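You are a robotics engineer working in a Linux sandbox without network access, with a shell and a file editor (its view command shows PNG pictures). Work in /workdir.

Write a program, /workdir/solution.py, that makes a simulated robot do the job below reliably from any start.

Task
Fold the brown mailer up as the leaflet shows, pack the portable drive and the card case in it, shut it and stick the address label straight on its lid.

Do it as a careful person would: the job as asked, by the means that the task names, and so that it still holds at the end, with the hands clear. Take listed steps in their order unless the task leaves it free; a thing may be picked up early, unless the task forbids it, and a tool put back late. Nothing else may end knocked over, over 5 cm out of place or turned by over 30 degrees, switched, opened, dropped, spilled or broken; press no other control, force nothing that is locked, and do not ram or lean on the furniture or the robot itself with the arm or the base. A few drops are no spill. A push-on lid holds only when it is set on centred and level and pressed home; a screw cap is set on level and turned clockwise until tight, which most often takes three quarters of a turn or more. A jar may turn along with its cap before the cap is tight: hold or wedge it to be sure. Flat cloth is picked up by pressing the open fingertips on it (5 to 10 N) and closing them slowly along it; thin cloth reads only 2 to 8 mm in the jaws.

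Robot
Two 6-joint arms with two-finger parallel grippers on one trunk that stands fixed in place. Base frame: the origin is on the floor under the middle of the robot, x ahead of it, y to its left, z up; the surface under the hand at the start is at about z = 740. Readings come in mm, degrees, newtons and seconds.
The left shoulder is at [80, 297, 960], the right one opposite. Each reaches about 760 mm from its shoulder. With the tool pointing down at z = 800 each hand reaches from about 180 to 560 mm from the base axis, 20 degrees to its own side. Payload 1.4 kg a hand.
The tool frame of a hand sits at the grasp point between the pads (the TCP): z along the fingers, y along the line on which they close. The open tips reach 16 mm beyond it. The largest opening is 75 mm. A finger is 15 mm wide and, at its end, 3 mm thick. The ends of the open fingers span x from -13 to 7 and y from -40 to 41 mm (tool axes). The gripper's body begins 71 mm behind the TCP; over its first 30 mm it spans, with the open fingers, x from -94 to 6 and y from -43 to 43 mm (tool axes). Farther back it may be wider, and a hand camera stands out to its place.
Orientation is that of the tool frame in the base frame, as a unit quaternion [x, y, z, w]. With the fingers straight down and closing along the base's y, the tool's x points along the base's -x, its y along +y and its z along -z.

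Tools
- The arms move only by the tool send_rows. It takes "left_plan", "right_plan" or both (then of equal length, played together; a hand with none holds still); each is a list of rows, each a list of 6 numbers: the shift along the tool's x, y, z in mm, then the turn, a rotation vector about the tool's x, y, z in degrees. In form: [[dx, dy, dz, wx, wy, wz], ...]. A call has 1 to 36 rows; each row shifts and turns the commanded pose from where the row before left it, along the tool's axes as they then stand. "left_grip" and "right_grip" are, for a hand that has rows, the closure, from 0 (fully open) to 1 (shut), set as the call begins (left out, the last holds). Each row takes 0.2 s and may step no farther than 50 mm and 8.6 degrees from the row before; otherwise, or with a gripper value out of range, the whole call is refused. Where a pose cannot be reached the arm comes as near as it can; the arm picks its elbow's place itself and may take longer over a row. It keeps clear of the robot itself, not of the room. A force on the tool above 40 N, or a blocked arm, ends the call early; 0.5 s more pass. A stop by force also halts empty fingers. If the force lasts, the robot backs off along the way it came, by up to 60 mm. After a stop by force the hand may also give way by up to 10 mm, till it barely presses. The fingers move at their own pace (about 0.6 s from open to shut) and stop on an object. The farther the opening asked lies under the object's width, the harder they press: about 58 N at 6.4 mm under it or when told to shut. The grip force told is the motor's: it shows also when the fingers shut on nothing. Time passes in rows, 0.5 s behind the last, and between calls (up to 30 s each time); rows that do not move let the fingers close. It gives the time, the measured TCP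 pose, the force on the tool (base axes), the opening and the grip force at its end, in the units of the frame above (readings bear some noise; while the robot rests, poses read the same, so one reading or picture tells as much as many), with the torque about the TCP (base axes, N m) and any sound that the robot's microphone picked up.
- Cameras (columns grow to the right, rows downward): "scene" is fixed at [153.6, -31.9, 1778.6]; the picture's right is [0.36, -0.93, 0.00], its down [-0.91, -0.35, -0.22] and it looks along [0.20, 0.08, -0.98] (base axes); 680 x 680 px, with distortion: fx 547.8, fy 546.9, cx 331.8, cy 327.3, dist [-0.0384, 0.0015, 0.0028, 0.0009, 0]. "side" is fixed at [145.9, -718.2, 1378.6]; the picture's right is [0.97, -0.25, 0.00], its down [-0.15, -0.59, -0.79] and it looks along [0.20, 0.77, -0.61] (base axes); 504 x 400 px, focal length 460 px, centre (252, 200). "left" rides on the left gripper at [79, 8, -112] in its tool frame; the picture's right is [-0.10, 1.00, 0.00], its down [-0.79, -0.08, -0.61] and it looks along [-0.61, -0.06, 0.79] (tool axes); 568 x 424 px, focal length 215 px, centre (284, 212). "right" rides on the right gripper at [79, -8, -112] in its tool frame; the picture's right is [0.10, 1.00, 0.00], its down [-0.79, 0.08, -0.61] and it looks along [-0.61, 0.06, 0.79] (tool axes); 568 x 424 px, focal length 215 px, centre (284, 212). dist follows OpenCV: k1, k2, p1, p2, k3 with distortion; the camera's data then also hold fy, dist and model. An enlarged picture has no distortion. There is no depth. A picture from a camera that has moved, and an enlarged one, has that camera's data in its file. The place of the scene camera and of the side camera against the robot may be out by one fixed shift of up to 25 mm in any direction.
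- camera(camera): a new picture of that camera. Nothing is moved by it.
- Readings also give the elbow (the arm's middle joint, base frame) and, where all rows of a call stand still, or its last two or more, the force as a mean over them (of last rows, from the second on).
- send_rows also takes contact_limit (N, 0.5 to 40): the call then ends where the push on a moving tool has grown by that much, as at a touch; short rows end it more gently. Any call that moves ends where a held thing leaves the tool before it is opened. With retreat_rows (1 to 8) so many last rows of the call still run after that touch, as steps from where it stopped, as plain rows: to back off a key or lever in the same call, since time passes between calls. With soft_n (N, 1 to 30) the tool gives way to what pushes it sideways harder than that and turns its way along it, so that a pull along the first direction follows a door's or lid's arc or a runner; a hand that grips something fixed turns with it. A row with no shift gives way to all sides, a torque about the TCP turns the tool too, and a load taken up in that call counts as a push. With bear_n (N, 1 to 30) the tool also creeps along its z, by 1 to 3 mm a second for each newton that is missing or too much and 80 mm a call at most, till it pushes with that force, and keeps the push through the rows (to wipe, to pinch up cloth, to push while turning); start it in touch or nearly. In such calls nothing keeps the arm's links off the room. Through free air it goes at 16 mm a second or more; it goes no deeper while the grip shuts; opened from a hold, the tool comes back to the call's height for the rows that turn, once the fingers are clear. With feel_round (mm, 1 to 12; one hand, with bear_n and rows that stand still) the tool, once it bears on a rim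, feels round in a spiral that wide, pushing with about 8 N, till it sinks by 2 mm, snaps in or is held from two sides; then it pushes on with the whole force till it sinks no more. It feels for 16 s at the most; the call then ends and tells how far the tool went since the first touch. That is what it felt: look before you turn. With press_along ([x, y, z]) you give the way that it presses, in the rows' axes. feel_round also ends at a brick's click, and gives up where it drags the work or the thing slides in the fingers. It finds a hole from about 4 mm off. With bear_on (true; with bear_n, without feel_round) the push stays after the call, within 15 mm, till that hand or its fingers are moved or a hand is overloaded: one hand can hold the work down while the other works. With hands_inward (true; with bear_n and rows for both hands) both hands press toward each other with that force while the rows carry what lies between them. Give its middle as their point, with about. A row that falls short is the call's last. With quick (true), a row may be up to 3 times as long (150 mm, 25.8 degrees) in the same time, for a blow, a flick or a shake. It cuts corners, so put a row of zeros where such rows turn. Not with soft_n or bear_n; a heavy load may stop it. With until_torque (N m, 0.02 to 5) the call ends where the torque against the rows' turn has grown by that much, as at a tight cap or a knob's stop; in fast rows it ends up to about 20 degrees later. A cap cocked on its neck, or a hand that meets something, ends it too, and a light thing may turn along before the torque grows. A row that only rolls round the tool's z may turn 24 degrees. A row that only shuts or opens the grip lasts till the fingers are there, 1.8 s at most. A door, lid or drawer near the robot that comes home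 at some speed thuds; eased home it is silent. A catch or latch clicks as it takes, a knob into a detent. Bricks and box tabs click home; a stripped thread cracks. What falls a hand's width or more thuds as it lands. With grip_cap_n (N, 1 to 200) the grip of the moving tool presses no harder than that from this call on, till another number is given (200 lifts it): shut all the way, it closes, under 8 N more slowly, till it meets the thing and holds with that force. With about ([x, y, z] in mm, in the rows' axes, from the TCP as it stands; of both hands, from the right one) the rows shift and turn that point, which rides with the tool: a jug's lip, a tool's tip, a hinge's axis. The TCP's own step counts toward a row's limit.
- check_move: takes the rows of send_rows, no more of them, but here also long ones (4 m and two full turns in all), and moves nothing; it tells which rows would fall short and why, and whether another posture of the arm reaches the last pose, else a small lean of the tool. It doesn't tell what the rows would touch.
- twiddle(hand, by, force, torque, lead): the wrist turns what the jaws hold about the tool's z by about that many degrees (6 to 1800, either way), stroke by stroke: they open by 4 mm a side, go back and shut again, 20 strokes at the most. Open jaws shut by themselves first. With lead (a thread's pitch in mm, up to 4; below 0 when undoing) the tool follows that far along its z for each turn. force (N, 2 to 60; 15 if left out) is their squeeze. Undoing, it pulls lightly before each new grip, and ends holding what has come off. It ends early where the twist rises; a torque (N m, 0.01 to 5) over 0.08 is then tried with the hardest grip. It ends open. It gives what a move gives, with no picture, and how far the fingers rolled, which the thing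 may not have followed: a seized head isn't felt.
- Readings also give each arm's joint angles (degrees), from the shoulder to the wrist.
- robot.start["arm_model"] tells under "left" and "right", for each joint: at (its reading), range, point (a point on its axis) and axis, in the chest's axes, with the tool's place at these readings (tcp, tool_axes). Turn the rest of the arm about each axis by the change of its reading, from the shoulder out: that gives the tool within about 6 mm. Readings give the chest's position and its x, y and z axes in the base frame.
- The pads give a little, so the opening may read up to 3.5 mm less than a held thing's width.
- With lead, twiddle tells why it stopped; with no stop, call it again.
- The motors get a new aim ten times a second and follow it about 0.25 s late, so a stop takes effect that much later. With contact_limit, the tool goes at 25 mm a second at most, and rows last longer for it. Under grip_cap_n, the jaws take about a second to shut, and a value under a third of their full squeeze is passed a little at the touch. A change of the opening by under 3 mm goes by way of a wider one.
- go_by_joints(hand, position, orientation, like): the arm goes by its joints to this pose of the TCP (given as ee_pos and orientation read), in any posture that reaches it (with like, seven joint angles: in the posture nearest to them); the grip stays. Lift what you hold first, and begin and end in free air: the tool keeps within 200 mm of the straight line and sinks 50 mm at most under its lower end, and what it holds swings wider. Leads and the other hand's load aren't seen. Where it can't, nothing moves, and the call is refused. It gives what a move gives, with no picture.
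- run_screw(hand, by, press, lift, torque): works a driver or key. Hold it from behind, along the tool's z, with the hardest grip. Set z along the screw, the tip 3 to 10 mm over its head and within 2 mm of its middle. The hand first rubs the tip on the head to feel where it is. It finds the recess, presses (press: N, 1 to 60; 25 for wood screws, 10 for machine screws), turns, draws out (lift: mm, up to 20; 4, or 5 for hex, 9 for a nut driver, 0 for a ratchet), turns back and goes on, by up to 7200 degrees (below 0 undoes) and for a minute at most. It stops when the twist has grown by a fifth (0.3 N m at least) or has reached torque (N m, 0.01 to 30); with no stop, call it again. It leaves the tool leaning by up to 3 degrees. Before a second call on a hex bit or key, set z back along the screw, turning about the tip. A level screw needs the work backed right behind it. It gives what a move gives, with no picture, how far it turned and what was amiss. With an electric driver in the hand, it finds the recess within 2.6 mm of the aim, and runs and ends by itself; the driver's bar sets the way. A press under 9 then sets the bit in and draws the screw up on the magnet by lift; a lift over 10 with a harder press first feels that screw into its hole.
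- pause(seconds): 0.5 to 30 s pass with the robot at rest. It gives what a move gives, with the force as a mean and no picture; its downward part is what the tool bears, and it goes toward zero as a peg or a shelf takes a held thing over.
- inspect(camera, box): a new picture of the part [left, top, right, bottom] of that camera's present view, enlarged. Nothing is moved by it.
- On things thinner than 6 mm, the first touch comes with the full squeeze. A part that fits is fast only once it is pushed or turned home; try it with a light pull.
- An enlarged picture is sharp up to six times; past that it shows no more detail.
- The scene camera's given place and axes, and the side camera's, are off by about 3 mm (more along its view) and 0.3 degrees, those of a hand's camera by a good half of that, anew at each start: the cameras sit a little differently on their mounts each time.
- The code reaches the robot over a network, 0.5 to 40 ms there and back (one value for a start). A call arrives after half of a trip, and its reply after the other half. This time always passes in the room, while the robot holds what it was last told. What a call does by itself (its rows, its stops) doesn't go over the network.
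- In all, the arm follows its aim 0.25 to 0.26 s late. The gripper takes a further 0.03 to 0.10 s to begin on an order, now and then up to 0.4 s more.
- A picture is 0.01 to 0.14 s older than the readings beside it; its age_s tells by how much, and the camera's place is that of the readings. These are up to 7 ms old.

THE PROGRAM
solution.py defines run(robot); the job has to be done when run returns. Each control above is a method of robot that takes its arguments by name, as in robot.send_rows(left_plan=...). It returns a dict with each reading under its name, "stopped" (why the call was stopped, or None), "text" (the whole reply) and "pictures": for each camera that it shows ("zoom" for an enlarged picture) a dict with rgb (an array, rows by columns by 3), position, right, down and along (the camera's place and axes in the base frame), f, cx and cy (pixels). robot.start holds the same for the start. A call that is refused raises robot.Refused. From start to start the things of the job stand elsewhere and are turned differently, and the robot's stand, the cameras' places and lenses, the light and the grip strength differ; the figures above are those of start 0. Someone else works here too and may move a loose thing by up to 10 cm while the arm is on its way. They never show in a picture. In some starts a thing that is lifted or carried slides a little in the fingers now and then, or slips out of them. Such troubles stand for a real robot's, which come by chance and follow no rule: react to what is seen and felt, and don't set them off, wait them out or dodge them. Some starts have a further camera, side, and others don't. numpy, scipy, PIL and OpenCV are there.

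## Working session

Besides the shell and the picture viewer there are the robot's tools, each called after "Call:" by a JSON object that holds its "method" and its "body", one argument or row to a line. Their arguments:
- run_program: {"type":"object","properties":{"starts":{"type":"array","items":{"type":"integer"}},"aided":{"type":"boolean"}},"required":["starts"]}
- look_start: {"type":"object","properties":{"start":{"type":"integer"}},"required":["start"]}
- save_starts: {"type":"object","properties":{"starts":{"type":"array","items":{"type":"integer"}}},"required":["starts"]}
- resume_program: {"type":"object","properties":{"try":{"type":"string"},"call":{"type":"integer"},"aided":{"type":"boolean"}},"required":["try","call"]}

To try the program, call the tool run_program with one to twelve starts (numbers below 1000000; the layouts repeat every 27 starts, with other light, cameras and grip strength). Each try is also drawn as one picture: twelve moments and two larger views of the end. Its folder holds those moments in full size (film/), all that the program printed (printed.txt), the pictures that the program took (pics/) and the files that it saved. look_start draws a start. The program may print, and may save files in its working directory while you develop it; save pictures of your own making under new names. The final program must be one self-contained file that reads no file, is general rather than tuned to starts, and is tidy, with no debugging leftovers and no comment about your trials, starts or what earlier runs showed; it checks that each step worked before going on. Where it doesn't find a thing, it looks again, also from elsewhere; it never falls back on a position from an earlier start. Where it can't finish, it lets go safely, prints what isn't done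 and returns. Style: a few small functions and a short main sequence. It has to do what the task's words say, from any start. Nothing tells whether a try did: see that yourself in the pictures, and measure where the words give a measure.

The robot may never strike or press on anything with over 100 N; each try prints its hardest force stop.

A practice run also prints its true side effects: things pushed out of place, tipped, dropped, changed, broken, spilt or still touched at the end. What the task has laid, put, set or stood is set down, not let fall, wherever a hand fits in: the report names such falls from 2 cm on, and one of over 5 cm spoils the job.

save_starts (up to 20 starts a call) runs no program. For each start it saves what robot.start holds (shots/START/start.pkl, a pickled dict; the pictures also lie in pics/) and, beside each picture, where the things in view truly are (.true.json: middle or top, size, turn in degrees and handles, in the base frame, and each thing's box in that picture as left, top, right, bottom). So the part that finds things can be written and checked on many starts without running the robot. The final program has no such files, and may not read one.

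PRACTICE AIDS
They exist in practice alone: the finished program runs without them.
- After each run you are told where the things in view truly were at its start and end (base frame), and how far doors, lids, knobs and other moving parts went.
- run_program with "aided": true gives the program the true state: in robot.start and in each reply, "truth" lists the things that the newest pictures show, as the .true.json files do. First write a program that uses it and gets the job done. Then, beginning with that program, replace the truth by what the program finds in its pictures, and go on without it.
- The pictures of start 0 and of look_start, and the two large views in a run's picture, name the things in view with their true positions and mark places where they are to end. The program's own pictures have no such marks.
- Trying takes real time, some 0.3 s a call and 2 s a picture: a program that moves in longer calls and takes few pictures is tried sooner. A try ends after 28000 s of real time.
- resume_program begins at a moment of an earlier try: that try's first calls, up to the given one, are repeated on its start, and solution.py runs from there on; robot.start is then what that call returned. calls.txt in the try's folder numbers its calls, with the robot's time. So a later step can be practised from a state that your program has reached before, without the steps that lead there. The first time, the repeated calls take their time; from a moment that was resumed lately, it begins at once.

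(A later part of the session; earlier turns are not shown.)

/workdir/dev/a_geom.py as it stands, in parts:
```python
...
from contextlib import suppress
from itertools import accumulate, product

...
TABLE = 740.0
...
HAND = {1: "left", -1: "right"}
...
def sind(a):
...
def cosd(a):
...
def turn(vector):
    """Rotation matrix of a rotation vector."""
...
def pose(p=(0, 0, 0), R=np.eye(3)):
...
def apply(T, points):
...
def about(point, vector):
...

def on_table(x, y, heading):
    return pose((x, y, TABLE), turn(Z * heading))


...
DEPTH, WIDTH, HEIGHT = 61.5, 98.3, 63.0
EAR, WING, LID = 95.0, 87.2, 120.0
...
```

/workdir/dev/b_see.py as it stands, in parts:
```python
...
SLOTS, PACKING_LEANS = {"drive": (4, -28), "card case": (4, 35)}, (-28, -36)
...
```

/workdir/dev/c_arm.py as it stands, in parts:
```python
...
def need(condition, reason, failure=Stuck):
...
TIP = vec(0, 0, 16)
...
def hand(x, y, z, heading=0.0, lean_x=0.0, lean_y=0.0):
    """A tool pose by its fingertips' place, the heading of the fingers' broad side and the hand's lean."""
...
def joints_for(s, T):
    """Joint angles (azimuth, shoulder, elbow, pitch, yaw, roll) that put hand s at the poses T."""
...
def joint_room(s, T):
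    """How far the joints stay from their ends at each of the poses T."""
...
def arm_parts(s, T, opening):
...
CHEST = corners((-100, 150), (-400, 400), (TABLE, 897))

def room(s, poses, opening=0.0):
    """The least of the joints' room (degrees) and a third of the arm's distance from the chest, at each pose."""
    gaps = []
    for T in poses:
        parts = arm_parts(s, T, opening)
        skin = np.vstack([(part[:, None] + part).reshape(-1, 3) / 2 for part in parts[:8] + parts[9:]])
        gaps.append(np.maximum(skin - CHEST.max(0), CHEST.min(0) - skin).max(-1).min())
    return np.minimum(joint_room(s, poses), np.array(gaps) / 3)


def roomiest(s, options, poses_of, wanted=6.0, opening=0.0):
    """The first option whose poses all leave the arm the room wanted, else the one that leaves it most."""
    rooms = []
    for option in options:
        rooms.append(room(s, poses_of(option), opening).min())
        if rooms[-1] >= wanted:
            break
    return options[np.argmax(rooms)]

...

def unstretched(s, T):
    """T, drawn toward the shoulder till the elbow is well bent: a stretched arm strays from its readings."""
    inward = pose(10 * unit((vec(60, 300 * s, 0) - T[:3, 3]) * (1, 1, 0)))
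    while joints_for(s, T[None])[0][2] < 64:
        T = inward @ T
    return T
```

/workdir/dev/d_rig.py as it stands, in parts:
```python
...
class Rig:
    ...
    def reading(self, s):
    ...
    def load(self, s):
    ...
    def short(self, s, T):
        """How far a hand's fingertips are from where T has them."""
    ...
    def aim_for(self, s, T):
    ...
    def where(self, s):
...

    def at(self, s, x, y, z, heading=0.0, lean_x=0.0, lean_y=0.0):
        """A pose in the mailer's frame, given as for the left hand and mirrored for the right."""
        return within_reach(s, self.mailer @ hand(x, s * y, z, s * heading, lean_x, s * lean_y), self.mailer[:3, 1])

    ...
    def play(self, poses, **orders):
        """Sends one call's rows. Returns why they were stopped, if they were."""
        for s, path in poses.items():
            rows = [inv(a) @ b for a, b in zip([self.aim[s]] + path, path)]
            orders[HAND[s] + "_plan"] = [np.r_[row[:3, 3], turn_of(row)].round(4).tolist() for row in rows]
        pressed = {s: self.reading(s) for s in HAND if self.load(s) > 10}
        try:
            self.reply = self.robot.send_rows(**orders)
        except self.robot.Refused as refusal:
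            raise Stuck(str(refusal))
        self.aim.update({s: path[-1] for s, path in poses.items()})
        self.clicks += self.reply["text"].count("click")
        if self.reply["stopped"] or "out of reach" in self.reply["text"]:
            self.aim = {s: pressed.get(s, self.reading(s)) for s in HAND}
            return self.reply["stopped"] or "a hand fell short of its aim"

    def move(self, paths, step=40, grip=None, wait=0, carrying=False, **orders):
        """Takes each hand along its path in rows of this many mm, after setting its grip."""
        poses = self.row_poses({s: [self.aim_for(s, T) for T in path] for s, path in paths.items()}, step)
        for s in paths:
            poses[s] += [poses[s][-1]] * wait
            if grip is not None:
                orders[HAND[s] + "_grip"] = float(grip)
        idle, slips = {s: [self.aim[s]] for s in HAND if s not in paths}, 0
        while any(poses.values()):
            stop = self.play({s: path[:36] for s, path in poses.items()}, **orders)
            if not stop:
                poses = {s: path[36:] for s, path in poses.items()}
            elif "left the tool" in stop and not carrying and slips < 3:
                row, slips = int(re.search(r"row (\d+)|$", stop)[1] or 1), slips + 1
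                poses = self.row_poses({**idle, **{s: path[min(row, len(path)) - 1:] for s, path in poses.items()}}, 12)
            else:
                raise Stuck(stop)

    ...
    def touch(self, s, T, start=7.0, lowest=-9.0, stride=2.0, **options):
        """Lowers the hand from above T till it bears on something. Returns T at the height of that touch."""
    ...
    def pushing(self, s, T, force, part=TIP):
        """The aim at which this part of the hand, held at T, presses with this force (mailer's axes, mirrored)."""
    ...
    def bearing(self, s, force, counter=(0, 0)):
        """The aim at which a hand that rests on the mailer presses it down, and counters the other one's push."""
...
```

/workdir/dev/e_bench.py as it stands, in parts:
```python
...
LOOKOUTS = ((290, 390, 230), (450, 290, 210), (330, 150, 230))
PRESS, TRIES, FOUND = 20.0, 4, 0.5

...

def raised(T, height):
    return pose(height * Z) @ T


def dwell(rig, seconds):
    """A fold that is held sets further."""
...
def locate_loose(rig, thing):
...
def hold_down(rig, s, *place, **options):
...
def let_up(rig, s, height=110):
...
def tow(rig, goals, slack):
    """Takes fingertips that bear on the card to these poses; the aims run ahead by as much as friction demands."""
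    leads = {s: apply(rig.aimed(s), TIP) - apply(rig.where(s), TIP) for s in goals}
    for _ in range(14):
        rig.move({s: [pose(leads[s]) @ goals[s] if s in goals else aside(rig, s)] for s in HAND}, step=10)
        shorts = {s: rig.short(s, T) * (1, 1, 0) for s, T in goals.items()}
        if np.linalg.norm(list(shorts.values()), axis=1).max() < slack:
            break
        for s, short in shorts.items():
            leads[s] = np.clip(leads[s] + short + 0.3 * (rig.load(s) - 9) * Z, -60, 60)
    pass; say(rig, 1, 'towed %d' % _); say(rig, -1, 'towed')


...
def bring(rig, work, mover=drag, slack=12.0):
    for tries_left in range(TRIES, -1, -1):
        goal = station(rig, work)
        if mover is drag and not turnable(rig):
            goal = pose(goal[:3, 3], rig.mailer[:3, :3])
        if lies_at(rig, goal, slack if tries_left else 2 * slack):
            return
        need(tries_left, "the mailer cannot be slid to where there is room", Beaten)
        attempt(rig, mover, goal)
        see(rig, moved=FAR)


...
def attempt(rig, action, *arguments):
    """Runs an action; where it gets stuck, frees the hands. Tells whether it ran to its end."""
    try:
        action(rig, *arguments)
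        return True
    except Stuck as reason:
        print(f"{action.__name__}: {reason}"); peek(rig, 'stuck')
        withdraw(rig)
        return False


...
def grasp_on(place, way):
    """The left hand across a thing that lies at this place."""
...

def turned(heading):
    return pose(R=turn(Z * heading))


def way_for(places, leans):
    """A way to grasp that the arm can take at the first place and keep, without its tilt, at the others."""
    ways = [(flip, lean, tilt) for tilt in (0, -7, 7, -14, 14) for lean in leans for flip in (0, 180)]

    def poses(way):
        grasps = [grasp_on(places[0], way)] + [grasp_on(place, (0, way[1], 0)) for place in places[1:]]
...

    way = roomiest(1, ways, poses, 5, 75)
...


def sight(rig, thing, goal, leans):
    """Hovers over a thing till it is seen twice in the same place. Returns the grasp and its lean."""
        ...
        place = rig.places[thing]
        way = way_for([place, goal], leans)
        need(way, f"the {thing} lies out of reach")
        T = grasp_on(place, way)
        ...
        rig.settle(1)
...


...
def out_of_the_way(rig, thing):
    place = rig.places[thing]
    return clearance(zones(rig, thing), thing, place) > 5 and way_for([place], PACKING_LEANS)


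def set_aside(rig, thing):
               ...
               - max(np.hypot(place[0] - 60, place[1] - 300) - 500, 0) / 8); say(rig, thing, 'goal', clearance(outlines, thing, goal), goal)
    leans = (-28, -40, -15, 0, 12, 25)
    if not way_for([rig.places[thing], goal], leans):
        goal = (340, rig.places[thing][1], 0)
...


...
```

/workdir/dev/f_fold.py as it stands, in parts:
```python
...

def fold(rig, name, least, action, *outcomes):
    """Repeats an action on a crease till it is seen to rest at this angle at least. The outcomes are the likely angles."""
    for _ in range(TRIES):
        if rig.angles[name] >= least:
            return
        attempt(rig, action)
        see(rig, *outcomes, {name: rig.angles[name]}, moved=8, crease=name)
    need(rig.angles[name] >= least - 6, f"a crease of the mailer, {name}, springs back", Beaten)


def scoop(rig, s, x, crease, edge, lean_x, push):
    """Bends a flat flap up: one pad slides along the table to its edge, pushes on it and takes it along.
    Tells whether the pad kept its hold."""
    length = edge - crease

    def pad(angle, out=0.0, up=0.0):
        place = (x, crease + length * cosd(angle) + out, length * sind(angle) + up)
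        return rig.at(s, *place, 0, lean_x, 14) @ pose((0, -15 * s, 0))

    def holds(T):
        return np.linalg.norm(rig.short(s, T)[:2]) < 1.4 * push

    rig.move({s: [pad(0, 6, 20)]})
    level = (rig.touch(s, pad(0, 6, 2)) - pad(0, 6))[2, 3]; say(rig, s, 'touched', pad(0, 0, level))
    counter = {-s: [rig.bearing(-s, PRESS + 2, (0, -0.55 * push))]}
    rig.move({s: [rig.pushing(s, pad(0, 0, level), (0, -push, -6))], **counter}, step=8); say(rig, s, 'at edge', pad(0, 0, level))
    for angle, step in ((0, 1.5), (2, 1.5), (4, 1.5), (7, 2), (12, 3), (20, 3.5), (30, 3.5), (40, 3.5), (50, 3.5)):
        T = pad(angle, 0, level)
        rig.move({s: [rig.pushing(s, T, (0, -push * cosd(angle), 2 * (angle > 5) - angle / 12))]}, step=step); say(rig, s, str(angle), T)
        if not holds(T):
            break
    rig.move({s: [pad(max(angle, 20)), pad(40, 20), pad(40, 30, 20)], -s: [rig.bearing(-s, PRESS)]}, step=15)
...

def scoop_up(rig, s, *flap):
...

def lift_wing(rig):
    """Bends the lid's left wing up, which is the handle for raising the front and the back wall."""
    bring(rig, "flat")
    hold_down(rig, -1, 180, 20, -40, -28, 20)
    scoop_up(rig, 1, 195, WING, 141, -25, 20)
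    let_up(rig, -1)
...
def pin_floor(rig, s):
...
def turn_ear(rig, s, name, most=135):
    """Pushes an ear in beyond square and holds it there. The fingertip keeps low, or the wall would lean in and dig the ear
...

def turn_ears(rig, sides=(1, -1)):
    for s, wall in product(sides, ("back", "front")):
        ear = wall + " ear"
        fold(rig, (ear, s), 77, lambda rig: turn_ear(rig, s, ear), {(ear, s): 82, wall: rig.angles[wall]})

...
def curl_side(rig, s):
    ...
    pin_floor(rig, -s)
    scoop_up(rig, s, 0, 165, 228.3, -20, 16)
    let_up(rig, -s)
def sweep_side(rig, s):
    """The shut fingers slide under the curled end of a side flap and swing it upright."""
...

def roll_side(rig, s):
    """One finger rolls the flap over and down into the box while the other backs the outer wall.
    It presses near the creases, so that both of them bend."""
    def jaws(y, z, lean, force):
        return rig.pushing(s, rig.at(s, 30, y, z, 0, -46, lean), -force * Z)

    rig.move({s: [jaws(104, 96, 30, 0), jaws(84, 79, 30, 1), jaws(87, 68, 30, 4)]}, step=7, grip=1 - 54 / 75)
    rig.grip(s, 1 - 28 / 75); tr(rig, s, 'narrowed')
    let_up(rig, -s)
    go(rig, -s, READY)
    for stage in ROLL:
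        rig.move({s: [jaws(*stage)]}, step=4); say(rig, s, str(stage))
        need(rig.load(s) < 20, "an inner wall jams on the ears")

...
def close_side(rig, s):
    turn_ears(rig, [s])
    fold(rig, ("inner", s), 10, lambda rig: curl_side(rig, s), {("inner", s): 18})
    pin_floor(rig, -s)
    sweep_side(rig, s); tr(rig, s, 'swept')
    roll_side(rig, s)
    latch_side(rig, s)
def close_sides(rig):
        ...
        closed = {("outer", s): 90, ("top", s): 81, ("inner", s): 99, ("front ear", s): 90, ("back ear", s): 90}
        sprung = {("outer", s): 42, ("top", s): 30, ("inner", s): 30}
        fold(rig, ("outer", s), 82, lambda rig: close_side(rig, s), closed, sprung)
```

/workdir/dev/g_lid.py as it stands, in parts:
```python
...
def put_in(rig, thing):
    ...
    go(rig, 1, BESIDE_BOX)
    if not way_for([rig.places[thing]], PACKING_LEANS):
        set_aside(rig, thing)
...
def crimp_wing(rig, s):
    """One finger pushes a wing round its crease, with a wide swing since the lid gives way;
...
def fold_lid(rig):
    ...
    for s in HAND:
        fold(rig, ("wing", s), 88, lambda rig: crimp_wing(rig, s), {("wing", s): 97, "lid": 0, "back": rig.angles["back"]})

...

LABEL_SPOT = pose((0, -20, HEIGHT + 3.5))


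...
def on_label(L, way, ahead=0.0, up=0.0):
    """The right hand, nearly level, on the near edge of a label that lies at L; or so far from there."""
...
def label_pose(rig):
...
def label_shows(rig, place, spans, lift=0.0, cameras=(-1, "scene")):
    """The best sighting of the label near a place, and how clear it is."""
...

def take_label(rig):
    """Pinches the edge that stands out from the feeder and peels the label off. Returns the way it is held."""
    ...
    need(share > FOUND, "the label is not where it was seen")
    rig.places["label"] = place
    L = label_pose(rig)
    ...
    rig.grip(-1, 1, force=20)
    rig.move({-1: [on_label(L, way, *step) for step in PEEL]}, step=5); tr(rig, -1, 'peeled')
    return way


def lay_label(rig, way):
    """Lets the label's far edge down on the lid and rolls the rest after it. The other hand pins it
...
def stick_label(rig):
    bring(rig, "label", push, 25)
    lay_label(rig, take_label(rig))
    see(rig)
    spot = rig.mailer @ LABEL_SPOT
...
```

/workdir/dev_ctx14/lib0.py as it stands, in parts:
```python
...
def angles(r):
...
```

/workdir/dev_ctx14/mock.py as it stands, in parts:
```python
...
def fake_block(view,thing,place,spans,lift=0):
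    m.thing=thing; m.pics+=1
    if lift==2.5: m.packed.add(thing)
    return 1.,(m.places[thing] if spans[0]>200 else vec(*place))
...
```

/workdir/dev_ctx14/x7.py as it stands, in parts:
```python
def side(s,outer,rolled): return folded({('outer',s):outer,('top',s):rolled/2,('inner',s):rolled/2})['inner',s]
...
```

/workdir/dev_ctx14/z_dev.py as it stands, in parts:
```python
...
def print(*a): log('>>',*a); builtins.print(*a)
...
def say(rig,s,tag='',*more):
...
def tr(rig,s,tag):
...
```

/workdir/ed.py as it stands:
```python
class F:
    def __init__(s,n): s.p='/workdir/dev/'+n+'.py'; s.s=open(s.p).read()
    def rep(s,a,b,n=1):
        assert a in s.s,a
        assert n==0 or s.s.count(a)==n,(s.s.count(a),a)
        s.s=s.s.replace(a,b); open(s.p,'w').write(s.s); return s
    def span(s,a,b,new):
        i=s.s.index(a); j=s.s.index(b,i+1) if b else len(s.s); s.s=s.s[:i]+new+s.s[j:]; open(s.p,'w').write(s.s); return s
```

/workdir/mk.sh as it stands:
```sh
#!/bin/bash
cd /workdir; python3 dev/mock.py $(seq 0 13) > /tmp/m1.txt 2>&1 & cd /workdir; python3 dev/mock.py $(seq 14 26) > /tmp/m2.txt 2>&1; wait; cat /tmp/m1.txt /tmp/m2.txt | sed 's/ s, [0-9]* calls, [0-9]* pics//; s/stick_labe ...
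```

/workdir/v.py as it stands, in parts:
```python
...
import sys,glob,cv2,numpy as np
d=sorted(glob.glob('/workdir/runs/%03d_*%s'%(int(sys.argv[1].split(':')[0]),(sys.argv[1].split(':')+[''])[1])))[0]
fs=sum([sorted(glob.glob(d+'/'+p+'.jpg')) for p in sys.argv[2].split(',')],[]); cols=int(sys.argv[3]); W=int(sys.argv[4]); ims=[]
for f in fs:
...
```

View /workdir/m.png

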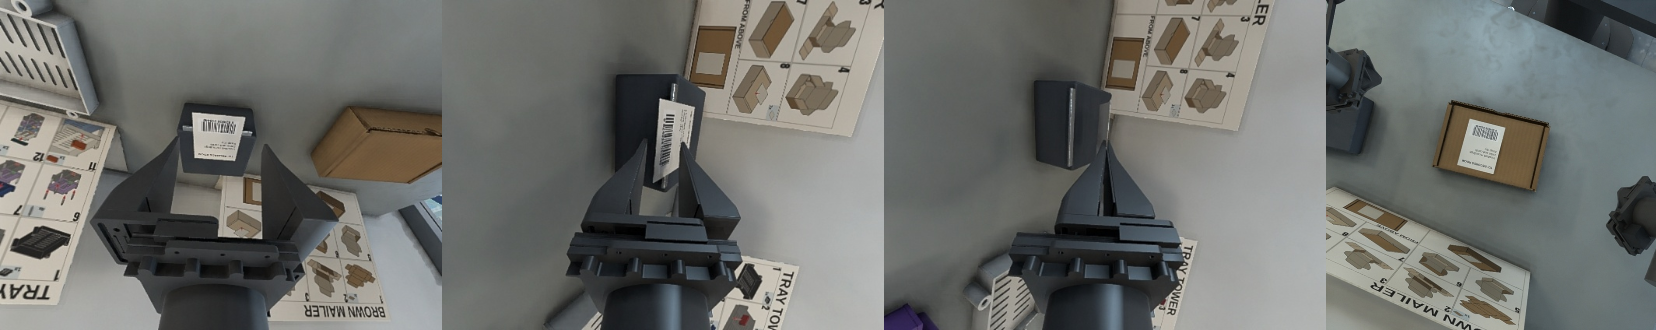

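```bash
cd /workdir
sed -i "s#glob.glob(d+'/'+p+'.jpg')#glob.glob(d+'/'+p+'.jpg')#; s#'/workdir/runs/%03d_\*%s'#'/workdir/runs/%03d_start%s'#; s#(sys.argv\[1\].split(':')+\[''\])\[1\]#(sys.argv[1].split(':')+['*'])[1]#" v.py
cat > /tmp/e2.py <<'EOF'
from ed import F
f=F('f_fold')
f.span("def scoop(rig, s, x","def lift_wing",'''def scoop(rig, s, x, crease, edge, lean_x, push):
    """Bends a flat flap up: one pad, nearly upright, slides along the table to its edge, pushes on it and takes it along."""
    length = edge - crease

    def pad(angle, out=0.0, up=0.0):
        place = (x, crease + length * cosd(angle) + out, length * sind(angle) + up)
        return rig.at(s, *place, 0, lean_x, 7) @ pose((0, -30 * s, 0))

    rig.move({s: [pad(0, 30, 100), pad(0, 6, 60), pad(0, 6, 20)]}, grip=1 - 60 / 75)
    level = (rig.touch(s, pad(0, 6, 2)) - pad(0, 6))[2, 3]; say(rig, s, 'touched', pad(0, 0, level))
    counter = {-s: [rig.bearing(-s, PRESS + 1, (0, -push / 2))]}
    rig.move({s: [rig.pushing(s, pad(0, 0, level), (0, -push, -6))], **counter}, step=8); say(rig, s, 'at edge', pad(0, 0, level))
    for angle, step in ((0, 1.5), (2, 1.5), (4, 1.5), (7, 2), (12, 3), (20, 3.5), (30, 3.5), (40, 3.5), (50, 3.5)):
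        T = pad(angle, 0, level)
        rig.move({s: [rig.pushing(s, T, (0, -push, 2 * (angle > 5) - angle / 12))]}, step=step); say(rig, s, str(angle), T)
        if np.linalg.norm(rig.short(s, T)[:2]) > 1.6 * push:
            break
    rig.move({s: [pad(max(angle, 20)), pad(40, 20), pad(40, 30, 20), pad(10, 30, 90)], -s: [rig.bearing(-s, PRESS)]}, step=15)


''')
f.rep("hold_down(rig, -1, 180, 20, -40, -28, 20)\n    scoop_up(rig, 1, 195, WING, 141, -25, 20)","hold_down(rig, -1, 180, 35, -40, -28, 26)\n    scoop(rig, 1, 195, WING, 141, -25, 15)")
f.rep("scoop_up(rig, s, 0, 165, 228.3, -20, 16)","scoop(rig, s, 0, 165, 228.3, -20, 13)")
f.rep('''def fold(rig, name, least, action, *outcomes):
    """Repeats an action on a crease till it is seen to rest at this angle at least. The outcomes are the likely angles."""
    for _ in range(TRIES):
        if rig.angles[name] >= least:
            return
        attempt(rig, action)''','''def fold(rig, name, least, action, *outcomes):
    """Repeats an action on a crease till it is seen to rest at this angle at least. The outcomes are the likely angles.
    For a crease on one side, the action is told the side."""
    panel, *side = [name] if isinstance(name, str) else name
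    for _ in range(TRIES + 2):
        if rig.angles[name] >= least:
            return
        attempt(rig, action, *side)''')
f.rep('''f"a crease of the mailer, {name}, springs back"''','''f"the mailer's {panel} crease springs back"''')
f.rep('def lift_wing(rig):','def lift_wing(rig, s):')
f.rep('''hold_down(rig, -1, 180, 35, -40, -28, 26)
    scoop(rig, 1, 195, WING, 141, -25, 15)
    let_up(rig, -1)''','''hold_down(rig, -s, 180, 35, -40, -28, 26)
    scoop(rig, s, 195, WING, 141, -25, 15)
    let_up(rig, -s)''')
f.rep('''"""Bends the lid's left wing up, which is the handle''','''"""Bends a wing of the lid up; the left one is the handle''')
f.rep('''def turn_ears(rig, sides=(1, -1)):
    for s, wall in product(sides, ("back", "front")):
        ear = wall + " ear"
        fold(rig, (ear, s), 77, lambda rig: turn_ear(rig, s, ear), {(ear, s): 82, wall: rig.angles[wall]})''','''def turn_ears(rig, sides=(1, -1)):
    for s, wall in product(sides, ("back", "front")):
        ear = wall + " ear"
        fold(rig, (ear, s), 77, partial(turn_ear, name=ear), {(ear, s): 82, wall: rig.angles[wall]})''')
f.rep('''def roll_side(rig, s):
    """One finger rolls the flap over and down into the box while the other backs the outer wall.
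    It presses near the creases, so that both of them bend."""
    def jaws(y, z, lean, force):
        return rig.pushing(s, rig.at(s, 30, y, z, 0, -46, lean), -force * Z)

    rig.move({s: [jaws(104, 96, 30, 0), jaws(84, 79, 30, 1), jaws(87, 68, 30, 4)]}, step=7, grip=1 - 54 / 75)''','''def roll_side(rig, s):
    """One finger rolls the flap over and down into the box while the other backs the outer wall.
    It presses near the creases, so that both of them bend. A flap that is half rolled is met lower down."""
    def jaws(y, z, lean, force):
        return rig.pushing(s, rig.at(s, 30, y, z, 0, -46, lean), -force * Z)

    if rig.angles["outer", s] + rig.angles["top", s] < 55:
        sweep_side(rig, s); tr(rig, s, 'swept')
        way = ((104, 96, 30, 0), (84, 79, 30, 1))
    else:
        rig.move({s: [jaws(215, 110, 45, 0), jaws(190, 68, 50, 0)]}, grip=1 - 54 / 75)
        way = ((130, 72, 45, 0), (102, 74, 35, 1))
    rig.move({s: [jaws(*stage) for stage in (*way, (87, 68, 30, 4))]}, step=7, grip=1 - 54 / 75)''')
f.rep('''        need(rig.load(s) < 20, "an inner wall jams on the ears")''','''        need(rig.load(s) < 20 and apply(rig.where(s), TIP)[2] < TABLE + stage[1] + 17, "an inner wall jams on the ears")''')
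f.rep('''    turn_ears(rig, [s])
    fold(rig, ("inner", s), 10, lambda rig: curl_side(rig, s), {("inner", s): 18})
    pin_floor(rig, -s)
    sweep_side(rig, s); tr(rig, s, 'swept')
''','''    if rig.angles["outer", s] < 15:
        turn_ears(rig, [s])
        fold(rig, ("inner", s), 10, curl_side, {("inner", s): 18})
    bring(rig, "walls" if s > 0 else "right side", slack=25)
    pin_floor(rig, -s)
''')
f.rep('''lambda rig: close_side(rig, s), closed, sprung)''','''close_side, closed, sprung)''')
f.rep('''sprung = {("outer", s): 42, ("top", s): 30, ("inner", s): 30}''','''sprung = {("outer", s): 47, ("top", s): 32, ("inner", s): 34}''')
a=F('a_geom')
a.rep("from itertools","from functools import partial\nfrom itertools")
a.rep('''def on_table(x, y, heading):''','''def turned(heading):
    return pose(R=turn(Z * heading))


def raised(T, height):
    return pose(height * Z) @ T


def on_table(x, y, heading):''')
c=F('c_arm')
c.span("def room(s, poses","def unstretched",'''def room(s, poses, opening=0.0):
    """The least, over these poses, of the joints' room (degrees) and a third of the arm's distance from the chest."""
    parts = [part for T in poses for i, part in enumerate(arm_parts(s, T, opening)) if i != 8]
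    skin = np.vstack([(part[:, None] + part).reshape(-1, 3) / 2 for part in parts])
    return min(joint_room(s, poses).min(), np.maximum(skin - CHEST.max(0), CHEST.min(0) - skin).max(1).min() / 3)


def roomiest(options, room_of, wanted=6.0):
    """The first option that leaves the room wanted, else the one that leaves most; and that room."""
    rooms = []
    for option in options:
        rooms.append(room_of(option))
        if rooms[-1] >= wanted:
            break
    return options[np.argmax(rooms)], max(rooms)


''')
d=F('d_rig')
d.rep('''    def at(self, s, x, y''','''    def room(self, s, poses, opening=0.0):
        """The arm keeps clear of the chest by its readings, so both these and its true poses need room."""
        return room(s, poses + [self.aim_for(s, T) for T in poses], opening)

    def within_reach(self, s, T, axis=Y, wanted=6.0):
        """T, turned about this axis through the fingertips by as little as the arm needs."""
        poses = [about(apply(T, TIP), axis * lean) @ T for lean in sorted(range(-30, 31, 2), key=abs)]
        return roomiest(poses, lambda option: self.room(s, [option]), wanted)[0]

    def at(self, s, x, y''')
d.rep("return within_reach(s, self.mailer","return self.within_reach(s, self.mailer")
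d.rep('''        if self.reply["stopped"] or "out of reach" in self.reply["text"]:
            self.aim = {s: pressed.get(s, self.reading(s)) for s in HAND}
            return self.reply["stopped"] or "a hand fell short of its aim"
''','''        shortfalls = [float(mm) for mm in re.findall(r"short by ([\\d.]+) mm", self.reply["text"])]
        if self.reply["stopped"] or max(shortfalls, default=0) > 10:
            self.aim = {s: pressed.get(s, self.reading(s)) for s in HAND}
            return self.reply["stopped"] or "a hand fell short of its aim"
''')
d.rep("slips < 3","slips < 8")
e=F('e_bench')
e.rep('''def raised(T, height):
    return pose(height * Z) @ T


''','')
e.rep('''def turned(heading):
    return pose(R=turn(Z * heading))


''','')
e.rep("    pass; say(rig, 1, 'towed %d' % _); say(rig, -1, 'towed')\n","")
e.rep('''print(f"{action.__name__}: {reason}")''','''print(f"Backing off, as {reason}.")''')
e.span("def way_for(","def sight",'''def way_for(rig, places, leans):
    """A way to grasp that the arm can take at the first place and keep, without its tilt, at the others;
    and the room that it leaves, which a stretched elbow brings down to EASY."""
    def room_of(way):
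        grasps = [grasp_on(places[0], way)] + [grasp_on(place, (0, way[1], 0)) for place in places[1:]]
        poses = [raised(T, height) for T in grasps for height in (0, 55)]
        elbow = joints_for(1, np.array(poses))[:, 2].min()
        return min(rig.room(1, poses, 75), np.interp(elbow, (16, 52, 64), (0, EASY, 5)))

    return roomiest([(flip, lean, tilt) for tilt in (0, -7, 7, -14, 14) for lean in leans for flip in (0, 180)], room_of, 5)


''')
e.rep('''        way = way_for([place, goal], leans)
        need(way, f"the {thing} lies out of reach")''','''        way, ease = way_for(rig, [place, goal], leans)
        need(ease > 0, f"the {thing} lies out of reach")''')
e.rep("and way_for([place], PACKING_LEANS)","and way_for(rig, [place], PACKING_LEANS)[1] > EASY")
e.rep('''    leans = (-28, -40, -15, 0, 12, 25)
    if not way_for([rig.places[thing], goal], leans):''','''    leans = (-28, -40, -50, -15, 0, 12, 25)
    if way_for(rig, [rig.places[thing], goal], leans)[1] <= 0:''')
e.rep("PRESS, TRIES, FOUND = 20.0, 4, 0.5","PRESS, TRIES, FOUND, EASY = 20.0, 4, 0.5, 1.0")
g=F('g_lid')
g.rep("    if not way_for([rig.places[thing]], PACKING_LEANS):","    if way_for(rig, [rig.places[thing]], PACKING_LEANS)[1] < EASY:")
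g.rep("88, lambda rig: crimp_wing(rig, s),","88, crimp_wing,")
g.span("def take_label","    rig.places[\"label\"] = place",'''def label_way(rig):
    """A way to hold the label that the arm can keep from the feeder to the lid."""
    steps = [(label_pose(rig), step) for step in ((-40, 3), (0, 0), *PEEL)]
    steps += [(rig.mailer @ LABEL_SPOT, step) for step in ((14, 55), (1, 5), (-46, 25))]
    return roomiest([(pitch, swivel) for pitch in (28, 35, 42) for swivel in (20, 10, 0, 30, -10, -20)],
                    lambda way: rig.room(-1, [on_label(L, way, *step) for L, step in steps]))[0]


def take_label(rig, way):
    """Pinches the edge that stands out from the feeder and peels the label off."""
    rig.move({-1: [rig.within_reach(-1, label_pose(rig) @ hand(-70, 0, 80, 0, -15, 0))]}, grip=0)
    share, place = label_shows(rig, rig.places["label"], (110, 110, 24), cameras=[-1]); say(rig, 'label', -1, share, place)
    need(share > FOUND, "the label is not where it was seen")
''')
g.rep('''; tr(rig, -1, 'peeled')
    return way
''','''
    share, _ = label_shows(rig, place, (0, 0, 0), cameras=[-1]); say(rig, 'label', 'left on feeder', share, _)
    need(share < 0.7, "the label has stayed on its feeder")
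''')
g.rep('''    lay_label(rig, take_label(rig))
''','''    for tries_left in range(TRIES, -1, -1):
        way = label_way(rig)
        if attempt(rig, take_label, way):
            break
        need(tries_left, "the label cannot be taken from its feeder")
        locate_loose(rig, "label")
    lay_label(rig, way)
''')
g.rep("LABEL_SPOT = pose((0, -20, HEIGHT + 3.5))","LABEL_SPOT = pose((0, -20, HEIGHT + 3.5))\nPEEL = ((-10, 6), (-25, 30), (-35, 75))")
import re
for n in ('e_bench','f_fold','g_lid'):
    x=F(n); x.s=re.sub(r'(?<![.\w])within_reach\(','rig.within_reach(',x.s); open(x.p,'w').write(x.s)
EOF
python3 -c "
import sys; sys.path.insert(0,'.'); exec(open('/tmp/e2.py').read())"; grep -h "out of reach" runs/*/log.txt | grep TXT | sed 's/.*TXT [0-9]* [^ ]* //' | sed 's/[0-9.]\+/N/g' | sort | uniq -c | sort -rn | head; grep -h "out of reach" runs/*/log.txt | grep TXT | head -3
sed -i 's/    if lift==2.5: m.packed.add(thing)/    if lift==2.5: m.packed.add(thing)\n    if spans[0]==0: return 0.,vec(*place)/' dev/mock.py
python3 build.py fails=6; time V=E ./mk.sh 3000 > /tmp/mkE.txt; cat /tmp/mkE.txt | sed 's/fold_lid\/bend_flap: elbowl 4; //; s/bring\/push: elbowl -\?[0-9];//; s/stick_label\/lay_label: elbowr -9//; s/, [a-z]* \(7\|8\|9\|1[0-2]\)\b//g;  s/[a-z_]*\/[a-z_]*: [a-z]* \(7\|8\|9\|1[0-2]\); //g; s/blank1@[^;]*; //g; s/\[\[.*//; s/[a-z_]*\///g' | grep -v '^ *$' | cut -c1-330
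```

```text
     19 left hand out of reach, approached as far as the arm can: row N (row N: the arm would meet the robot's body; short by N mm and N degrees)
      4 right hand out of reach, approached as far as the arm can: row N (row N: the arm would meet the robot's body; short by N mm and N degrees)
  TXT 762 drag/tow left hand out of reach, approached as far as the arm can: row 1 (row 1: the arm would meet the robot's body; short by 6.0 mm and 0.0 degrees)
  TXT 767 withdraw/withdraw left hand out of reach, approached as far as the arm can: row 1 (row 1: the arm would meet the robot's body; short by 12.0 mm and 0.0 degrees)
  TXT 769 withdraw/withdraw left hand out of reach, approached as far as the arm can: row 1 (row 1: the arm would meet the robot's body; short by 12.0 mm and 0.0 degrees)
start 0: 1060 ['d 570,345 c25', 'c 560,275 c22', 'c 560,275 c22'] 
    calibrate: elbowr 6;   
start 1: 1024 ['d 570,370 c19'] 
    scoop: elbowl 1;   
start 2: 1027 ['d 570,413 c25'] 
    carry: slabl 6;   
start 3: 1034 ['d 570,276 c25', 'c 560,206 c22'] 
    scoop: elbowl -18; carry_wing: elbowl 6; leave_wing: elbowl 6;   
start 4: 1038 ['c 560,338 c25', 'd 570,268 c22'] 
start 5: 1044 ['c 560,292 c23', 'd 570,222 c22'] 
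start 6: 1040 ['c 560,339 c25', 'd 570,269 c22'] 
start 7: 1051 ['c 560,343 c23', 'd 570,273 c22'] 
start 8: 1042 ['c 560,342 c25', 'd 570,272 c22'] 
    calibrate: elbowl 6; sight: elbowl -1; carry: elbowl 1; plant: elbowl -6; scoop: elbowl -3;   
start 9: 1030 ['d 570,408 c25'] 
    sight: elbowl 4; carry: elbowl 6;   
start 10: 1035 ['c 560,338 c25', 'd 560,278 c12'] 
    scoop: elbowl 2;   
start 11: 1005 ['d 570,342 c25', 'c 560,272 c22'] 
    scoop: elbowl -3;  take_label: elbowr -24, feederr 6; 
start 12: 1010 ['c 560,307 c23', 'd 570,237 c22'] 
    scoop: elbowl -18; carry_wing: elbowl 6; leave_wing: elbowl 6;   
start 13: 1038 ['d 570,288 c25', 'c 560,218 c22'] 
    scoop: elbowl -12;   
start 14: 1007 ['c 560,307 c20', 'd 610,237 c22'] 
    scoop: rooml 9, elbowl -41, hands 2; pinch_wing: elbowl -10; carry_wing: elbowl -21; leave_wing: elbowl -22; pinch_wing: elbowl -10; swing_wing: elbowl 6;  take_label: elbowr -8, feederr 6; 
start 15: 1019 ['d 570,345 c25', 'c 560,275 c22'] 
start 16: 1043 ['d 590,399 c20', 'c 560,329 c22'] 
    scoop: elbowl 5;   
start 17: 1038 ['c 560,304 c23', 'd 570,234 c22'] 
    calibrate: elbowl 6; sight: elbowl 6; scoop: elbowl -5;   
start 18: 1044 ['d 570,339 c25', 'c 560,269 c22'] 
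start 19: 1038 ['d 570,337 c25', 'c 560,267 c22'] 
start 20: 1024 ['d 560,418 c13'] 
    plant: elbowr 5; scoop: elbowl -35, elbowr 6; let_up: elbowr -3; pinch_wing: elbowl -6; carry_wing: elbowl -19; leave_wing: elbowl -18; pinch_wing: elbowl -6; leave_wing: elbowl 5;   
start 21: 1029 ['d 670,327 c24'] 
    sight: elbowl -2; scoop: elbowl -6; sight: elbowl -2; carry: elbowl 1, slabl 6;   
start 22: 1020 ['c 560,316 c23', 'd 570,246 c22', 'd 570,246 c22'] 
start 23: 1039 ['c 560,286 c23', 'd 570,216 c20'] 
    scoop: elbowl -9;   
start 24: 1015 ['c 560,280 c23', 'd 570,210 c22'] 
start 25: 1040 ['c 560,301 c23', 'd 570,231 c22'] 
start 26: 1046 ['c 560,310 c23', 'd 570,240 c22'] 
    carry: elbowl 3; set_down: elbowl 1;   
real	1m31.934s
user	2m52.549s
sys	0m1.528s
```

```bash
cd /workdir && cat > /tmp/e3.py <<'EOF'
from ed import F
f=F('f_fold')
f.rep("def scoop(rig, s, x, crease, edge, lean_x, push):","def scoop(rig, s, x, crease, edge, push):")
f.rep('''    length = edge - crease

    def pad(angle, out=0.0, up=0.0):
        place = (x, crease + length * cosd(angle) + out, length * sind(angle) + up)
        return rig.at(s, *place, 0, lean_x, 7) @ pose((0, -30 * s, 0))

    rig.move({s: [pad(0, 30, 100), pad(0, 6, 60), pad(0, 6, 20)]}, grip=1 - 60 / 75)
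''','''    length = edge - crease
    lean, _ = roomiest((-20, -25, -30, -35, -40), lambda lean: elbow(s, [rig.at(s, x, edge - 30, 20, 0, lean, 7)]), 66)

    def pad(angle, out=0.0, up=0.0):
        place = (x, crease + length * cosd(angle) + out, length * sind(angle) + up)
        return rig.at(s, *place, 0, lean, 7) @ pose((0, -30 * s, 0))

    rig.move({s: [unstretched(s, pad(0, 30, 100)), pad(0, 6, 50), pad(0, 6, 20)]}, grip=1 - 60 / 75)
''')
f.rep("pad(10, 30, 90)]","unstretched(s, pad(10, 30, 90))]")
f.rep("WING, 141, -25, 15)","WING, 141, 15)")
f.rep("228.3, -20, 13)","228.3, 13)")
c=F('c_arm')
c.rep('''def frames_of(s, q):''','''def elbow(s, poses):
    """The elbow's least bend at these poses. A stretched arm strays from its readings."""
    return joints_for(s, np.array(poses))[:, 2].min()


def frames_of(s, q):''')
c.rep('''till the elbow is well bent: a stretched arm strays from its readings."""''','''till the elbow is well bent."""''')
c.rep("while joints_for(s, T[None])[0][2] < 64:","while elbow(s, [T]) < 64:")
c.rep('''        elbow = bend + 13.76''','''        elbow = bend + 13.76''') if False else 0
c.rep('''    elbow = bend + 13.76 - np.maximum(reach - 516.25, 0)
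    return np.stack([azimuth, shoulder, elbow, pitch''','''    beyond = np.maximum(reach - 516.25, 0)
    return np.stack([azimuth, shoulder, bend + 13.76 - beyond, pitch''')
e=F('e_bench')
e.rep('''        elbow = joints_for(1, np.array(poses))[:, 2].min()
''','')
e.rep("np.interp(elbow, (16","np.interp(elbow(1, poses), (16")
g=F('g_lid')
g.rep("rig.within_reach(-1, label_pose(rig) @ hand(-70, 0, 80, 0, -15, 0))","rig.within_reach(-1, unstretched(-1, label_pose(rig) @ hand(-70, 0, 80, 0, -15, 0)))")
EOF
python3 -c "
import sys; sys.path.insert(0,'.'); exec(open('/tmp/e3.py').read())"; python3 build.py fails=6; (V=E python3 dev/mock.py 3 14 1 & V=E python3 dev/mock.py 20 11 12; wait) | grep -o -E "^start [0-9]+|[a-z_]*/(scoop|take_label)[^;]*|!!.*|Error.*" | tr '\n' ';'; python3 build.py from=84:3/734 until=5
```

```text
start 3;stick_label/take_label: feederr 6;start 14;lift_wing/scoop: elbowl -1, hands 10;stick_label/take_label: elbowr 8, feederr 6;start 1;stick_label/take_label: feederr 6;start 20;lift_wing/scoop: elbowr 6;stick_label/take_label: feederr 6;start 11;lift_wing/scoop: elbowl 9;stick_label/take_label: elbowr -24, feederr 6;start 12;lift_wing/scoop: elbowl 8;stick_label/take_label: feederr 6;resume 084_start3 call 734 job 4
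```

Call:
{"method": "resume_program", "body": {
  "try": "084_start3",
  "call": 734,
  "aided": true
}}

```text
start 3: the program ran to its end; ended at 1299 s after 221 calls; force stops 0; side effects: none; picture: runs/087_start3/film.png
truly, at the start (base frame, mm): brown mailer middle [403.0, -113.0, 741.0], turned -104.0 degrees; portable drive middle [542.0, 182.0, 749.0], turned 175.0 degrees; brown mailer inside top [407.0, -114.0, 743.0], turned -104.0 degrees; card case middle [433.0, 234.0, 748.0], turned 1.0 degrees; address label middle [520.0, -426.0, 815.0], turned -100.0 degrees; brown mailer right front ear middle [285.0, -211.0, 741.0], turned to -0.0 degrees (shut 90.0, open 0.0); brown mailer right outer wall middle [372.0, -239.0, 741.0], turned to 0.0 degrees (shut 90.0, open 0.0); brown mailer right wall top middle [364.0, -273.0, 741.0], turned to 0.0 degrees (shut 90.0, open 0.0); brown mailer right inner wall middle [356.0, -307.0, 741.0], turned to 0.0 degrees (shut 90.0, open 0.0); brown mailer front wall middle [313.0, -91.0, 741.0], turned to 0.0 degrees (shut 90.0, open 0.0); brown mailer right back ear middle [463.0, -254.0, 741.0], turned to 0.0 degrees (shut 90.0, open 0.0); brown mailer back wall middle [493.0, -135.0, 741.0], turned to -0.0 degrees (shut 90.0, open 0.0); brown mailer right lid wing middle [557.0, -264.0, 741.0], turned to 0.0 degrees (shut 90.0, open 0.0); brown mailer left front ear middle [342.0, 27.0, 741.0], turned to -0.0 degrees (shut 90.0, open 0.0); brown mailer left outer wall middle [433.0, 13.0, 741.0], turned to 0.0 degrees (shut 90.0, open 0.0); brown mailer lid middle [582.0, -156.0, 741.0], turned to -0.0 degrees (shut 90.0, open 0.0)
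truly, at the end (base frame, mm): brown mailer middle [408.0, -12.0, 741.0], turned -93.0 degrees; portable drive middle [572.0, 300.0, 749.0], turned 180.0 degrees; brown mailer inside top [412.0, -12.0, 743.0], turned -93.0 degrees; card case middle [560.0, 228.0, 748.0], turned 0.0 degrees; address label middle [520.0, -426.0, 815.0], turned -100.0 degrees; brown mailer right lid wing middle [476.0, -126.0, 865.0], turned to 0.3 degrees (shut 90.0, open 0.0); brown mailer right wall top middle [403.0, -107.0, 805.0], turned to 85.4 degrees (shut 90.0, open 0.0); brown mailer left lid wing middle [487.0, 94.0, 865.0], turned to 3.6 degrees (shut 90.0, open 0.0); brown mailer left wall top middle [413.0, 83.0, 805.0], turned to 88.1 degrees (shut 90.0, open 0.0); brown mailer right outer wall middle [403.0, -111.0, 773.0], turned to 89.5 degrees (shut 90.0, open 0.0); brown mailer left front ear middle [376.0, 85.0, 774.0], turned to 89.5 degrees (shut 90.0, open 0.0); brown mailer left outer wall middle [414.0, 86.0, 773.0], turned to 89.5 degrees (shut 90.0, open 0.0); brown mailer right front ear middle [366.0, -105.0, 774.0], turned to 89.5 degrees (shut 90.0, open 0.0); brown mailer right inner wall middle [403.0, -103.0, 774.0], turned to 93.9 degrees (shut 90.0, open 0.0); brown mailer right back ear middle [440.0, -109.0, 774.0], turned to 89.5 degrees (shut 90.0, open 0.0); brown mailer left inner wall middle [413.0, 79.0, 774.0], turned to 91.2 degrees (shut 90.0, open 0.0)
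truly, parts that move: brown mailer right front ear turns from 90 (shut) to 0 (open) degrees: -0 at the start, -17.9 to 136.8 on the way, 89.5 at the end; brown mailer right outer wall turns from 90 (shut) to 0 (open) degrees: 0 at the start, -0.1 to 91.6 on the way, 89.5 at the end; brown mailer right wall top turns from 90 (shut) to 0 (open) degrees: 0 at the start, -1.5 to 85.9 on the way, 85.4 at the end; brown mailer right inner wall turns from 90 (shut) to 0 (open) degrees: 0 at the start, 0 to 121.1 on the way, 93.9 at the end; brown mailer front wall turns from 90 (shut) to 0 (open) degrees: 0 at the start, 0 to 142.7 on the way, 84.4 at the end; brown mailer right back ear turns from 90 (shut) to 0 (open) degrees: 0 at the start, -12.6 to 139.8 on the way, 89.5 at the end; brown mailer back wall turns from 90 (shut) to 0 (open) degrees: -0 at the start, -0.1 to 98.2 on the way, 84.4 at the end; brown mailer right lid wing turns from 90 (shut) to 0 (open) degrees: 0 at the start, 0 to 0.6 on the way, 0.3 at the end
done: calls 955 t=1299 real 1077 cpu 12
```

```bash
cd /workdir; ls; ls dev; wc -l dev/*.py; cat build.py
```

```text
blocks.pkl
build.py
cal.pkl
cala.pkl
calb.pkl
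dev
dev_ctx12
dev_ctx14
dev_ctx8
ed.py
geo.py
leaf.pkl
lg.sh
m.png
m2.png
mk.sh
mont.py
p.sh
pics
rect.py
runs
shots
show.py
solution.py
start0
t.py
t2.py
t3.py
tab.py
v.py
a_geom.py
b_see.py
blockeval.py
blockset.py
c_arm.py
calfit.py
calset.py
d_rig.py
design.py
dry.py
e1.py
e2.py
e3.py
e3b.py
e4.py
e5.py
e6.py
e_bench.py
evalsee.py
f_fold.py
g_lid.py
h_main.py
l1.py
l2.py
l3.py
lab.py
lib0.py
mock.py
p1.py
p2.py
reach.py
refit.py
s1.py
s2.py
stages.py
util.py
x1.py
x2.py
x3.py
x4.py
x5.py
x6.py
x7.py
x8.py
x9.py
y1.py
y2.py
y3.py
y4.py
y5.py
y6.py
z1.py
z2.py
z_dev.py
   188 dev/a_geom.py
   216 dev/b_see.py
     8 dev/blockeval.py
    21 dev/blockset.py
   176 dev/c_arm.py
    27 dev/calfit.py
    18 dev/calset.py
   235 dev/d_rig.py
    93 dev/design.py
    35 dev/dry.py
    11 dev/e1.py
    22 dev/e2.py
    34 dev/e3.py
    15 dev/e3b.py
    23 dev/e4.py
    21 dev/e5.py
    23 dev/e6.py
   313 dev/e_bench.py
    21 dev/evalsee.py
   291 dev/f_fold.py
   268 dev/g_lid.py
    18 dev/h_main.py
    20 dev/l1.py
    18 dev/l2.py
    23 dev/l3.py
    11 dev/lab.py
    70 dev/lib0.py
    84 dev/mock.py
    11 dev/p1.py
     9 dev/p2.py
     8 dev/reach.py
    20 dev/refit.py
    32 dev/s1.py
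    42 dev/s2.py
    21 dev/stages.py
    34 dev/util.py
    21 dev/x1.py
    23 dev/x2.py
    23 dev/x3.py
    15 dev/x4.py
    35 dev/x5.py
    52 dev/x6.py
    34 dev/x7.py
    16 dev/x8.py
     8 dev/x9.py
    14 dev/y1.py
    26 dev/y2.py
    22 dev/y3.py
    19 dev/y4.py
    18 dev/y5.py
    17 dev/y6.py
    27 dev/z1.py
    17 dev/z2.py
   102 dev/z_dev.py
  2969 total
"""build.py [until=N] [trace=0] [from=RUN:START/CK] [exp=name]: development build; build.py final: the program alone"""
import sys,glob,pickle,re
core=''.join(open(f).read() for f in sorted(glob.glob('/workdir/dev/[a-h]_*.py')))
if sys.argv[1:]==['final']: open('/workdir/solution.py','w').write(re.sub(r'; (tr|ck|say|peek)\(.*','',core))
else:
    o=dict(a.split('=') for a in sys.argv[1:]); res={}
    for item in filter(None,o.get('from','').split(',')):
        r,c=item.split('/'); r,st=(r.split(':')+[''])[:2]
        d=glob.glob('/workdir/runs/%03d_start%s'%(int(r),st or '*'))[0]; res[st]=f'{d}/ck_{c}.pkl'; k=pickle.load(open(res[st],'rb')); print('resume',d.split('/')[-1],'call',k['n'],'job',k['job'])
    open('/workdir/solution.py','w').write(core+f'\nRESUMES={res!r}\nUNTIL={o.get("until",99)}\nMAXFAIL={o.get("fails",3)}\nTRACE={o.get("trace",1)}\n'+open('/workdir/dev/z_dev.py').read()+(open(f'/workdir/dev/{o["exp"]}.py').read() if 'exp' in o else ''))
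```

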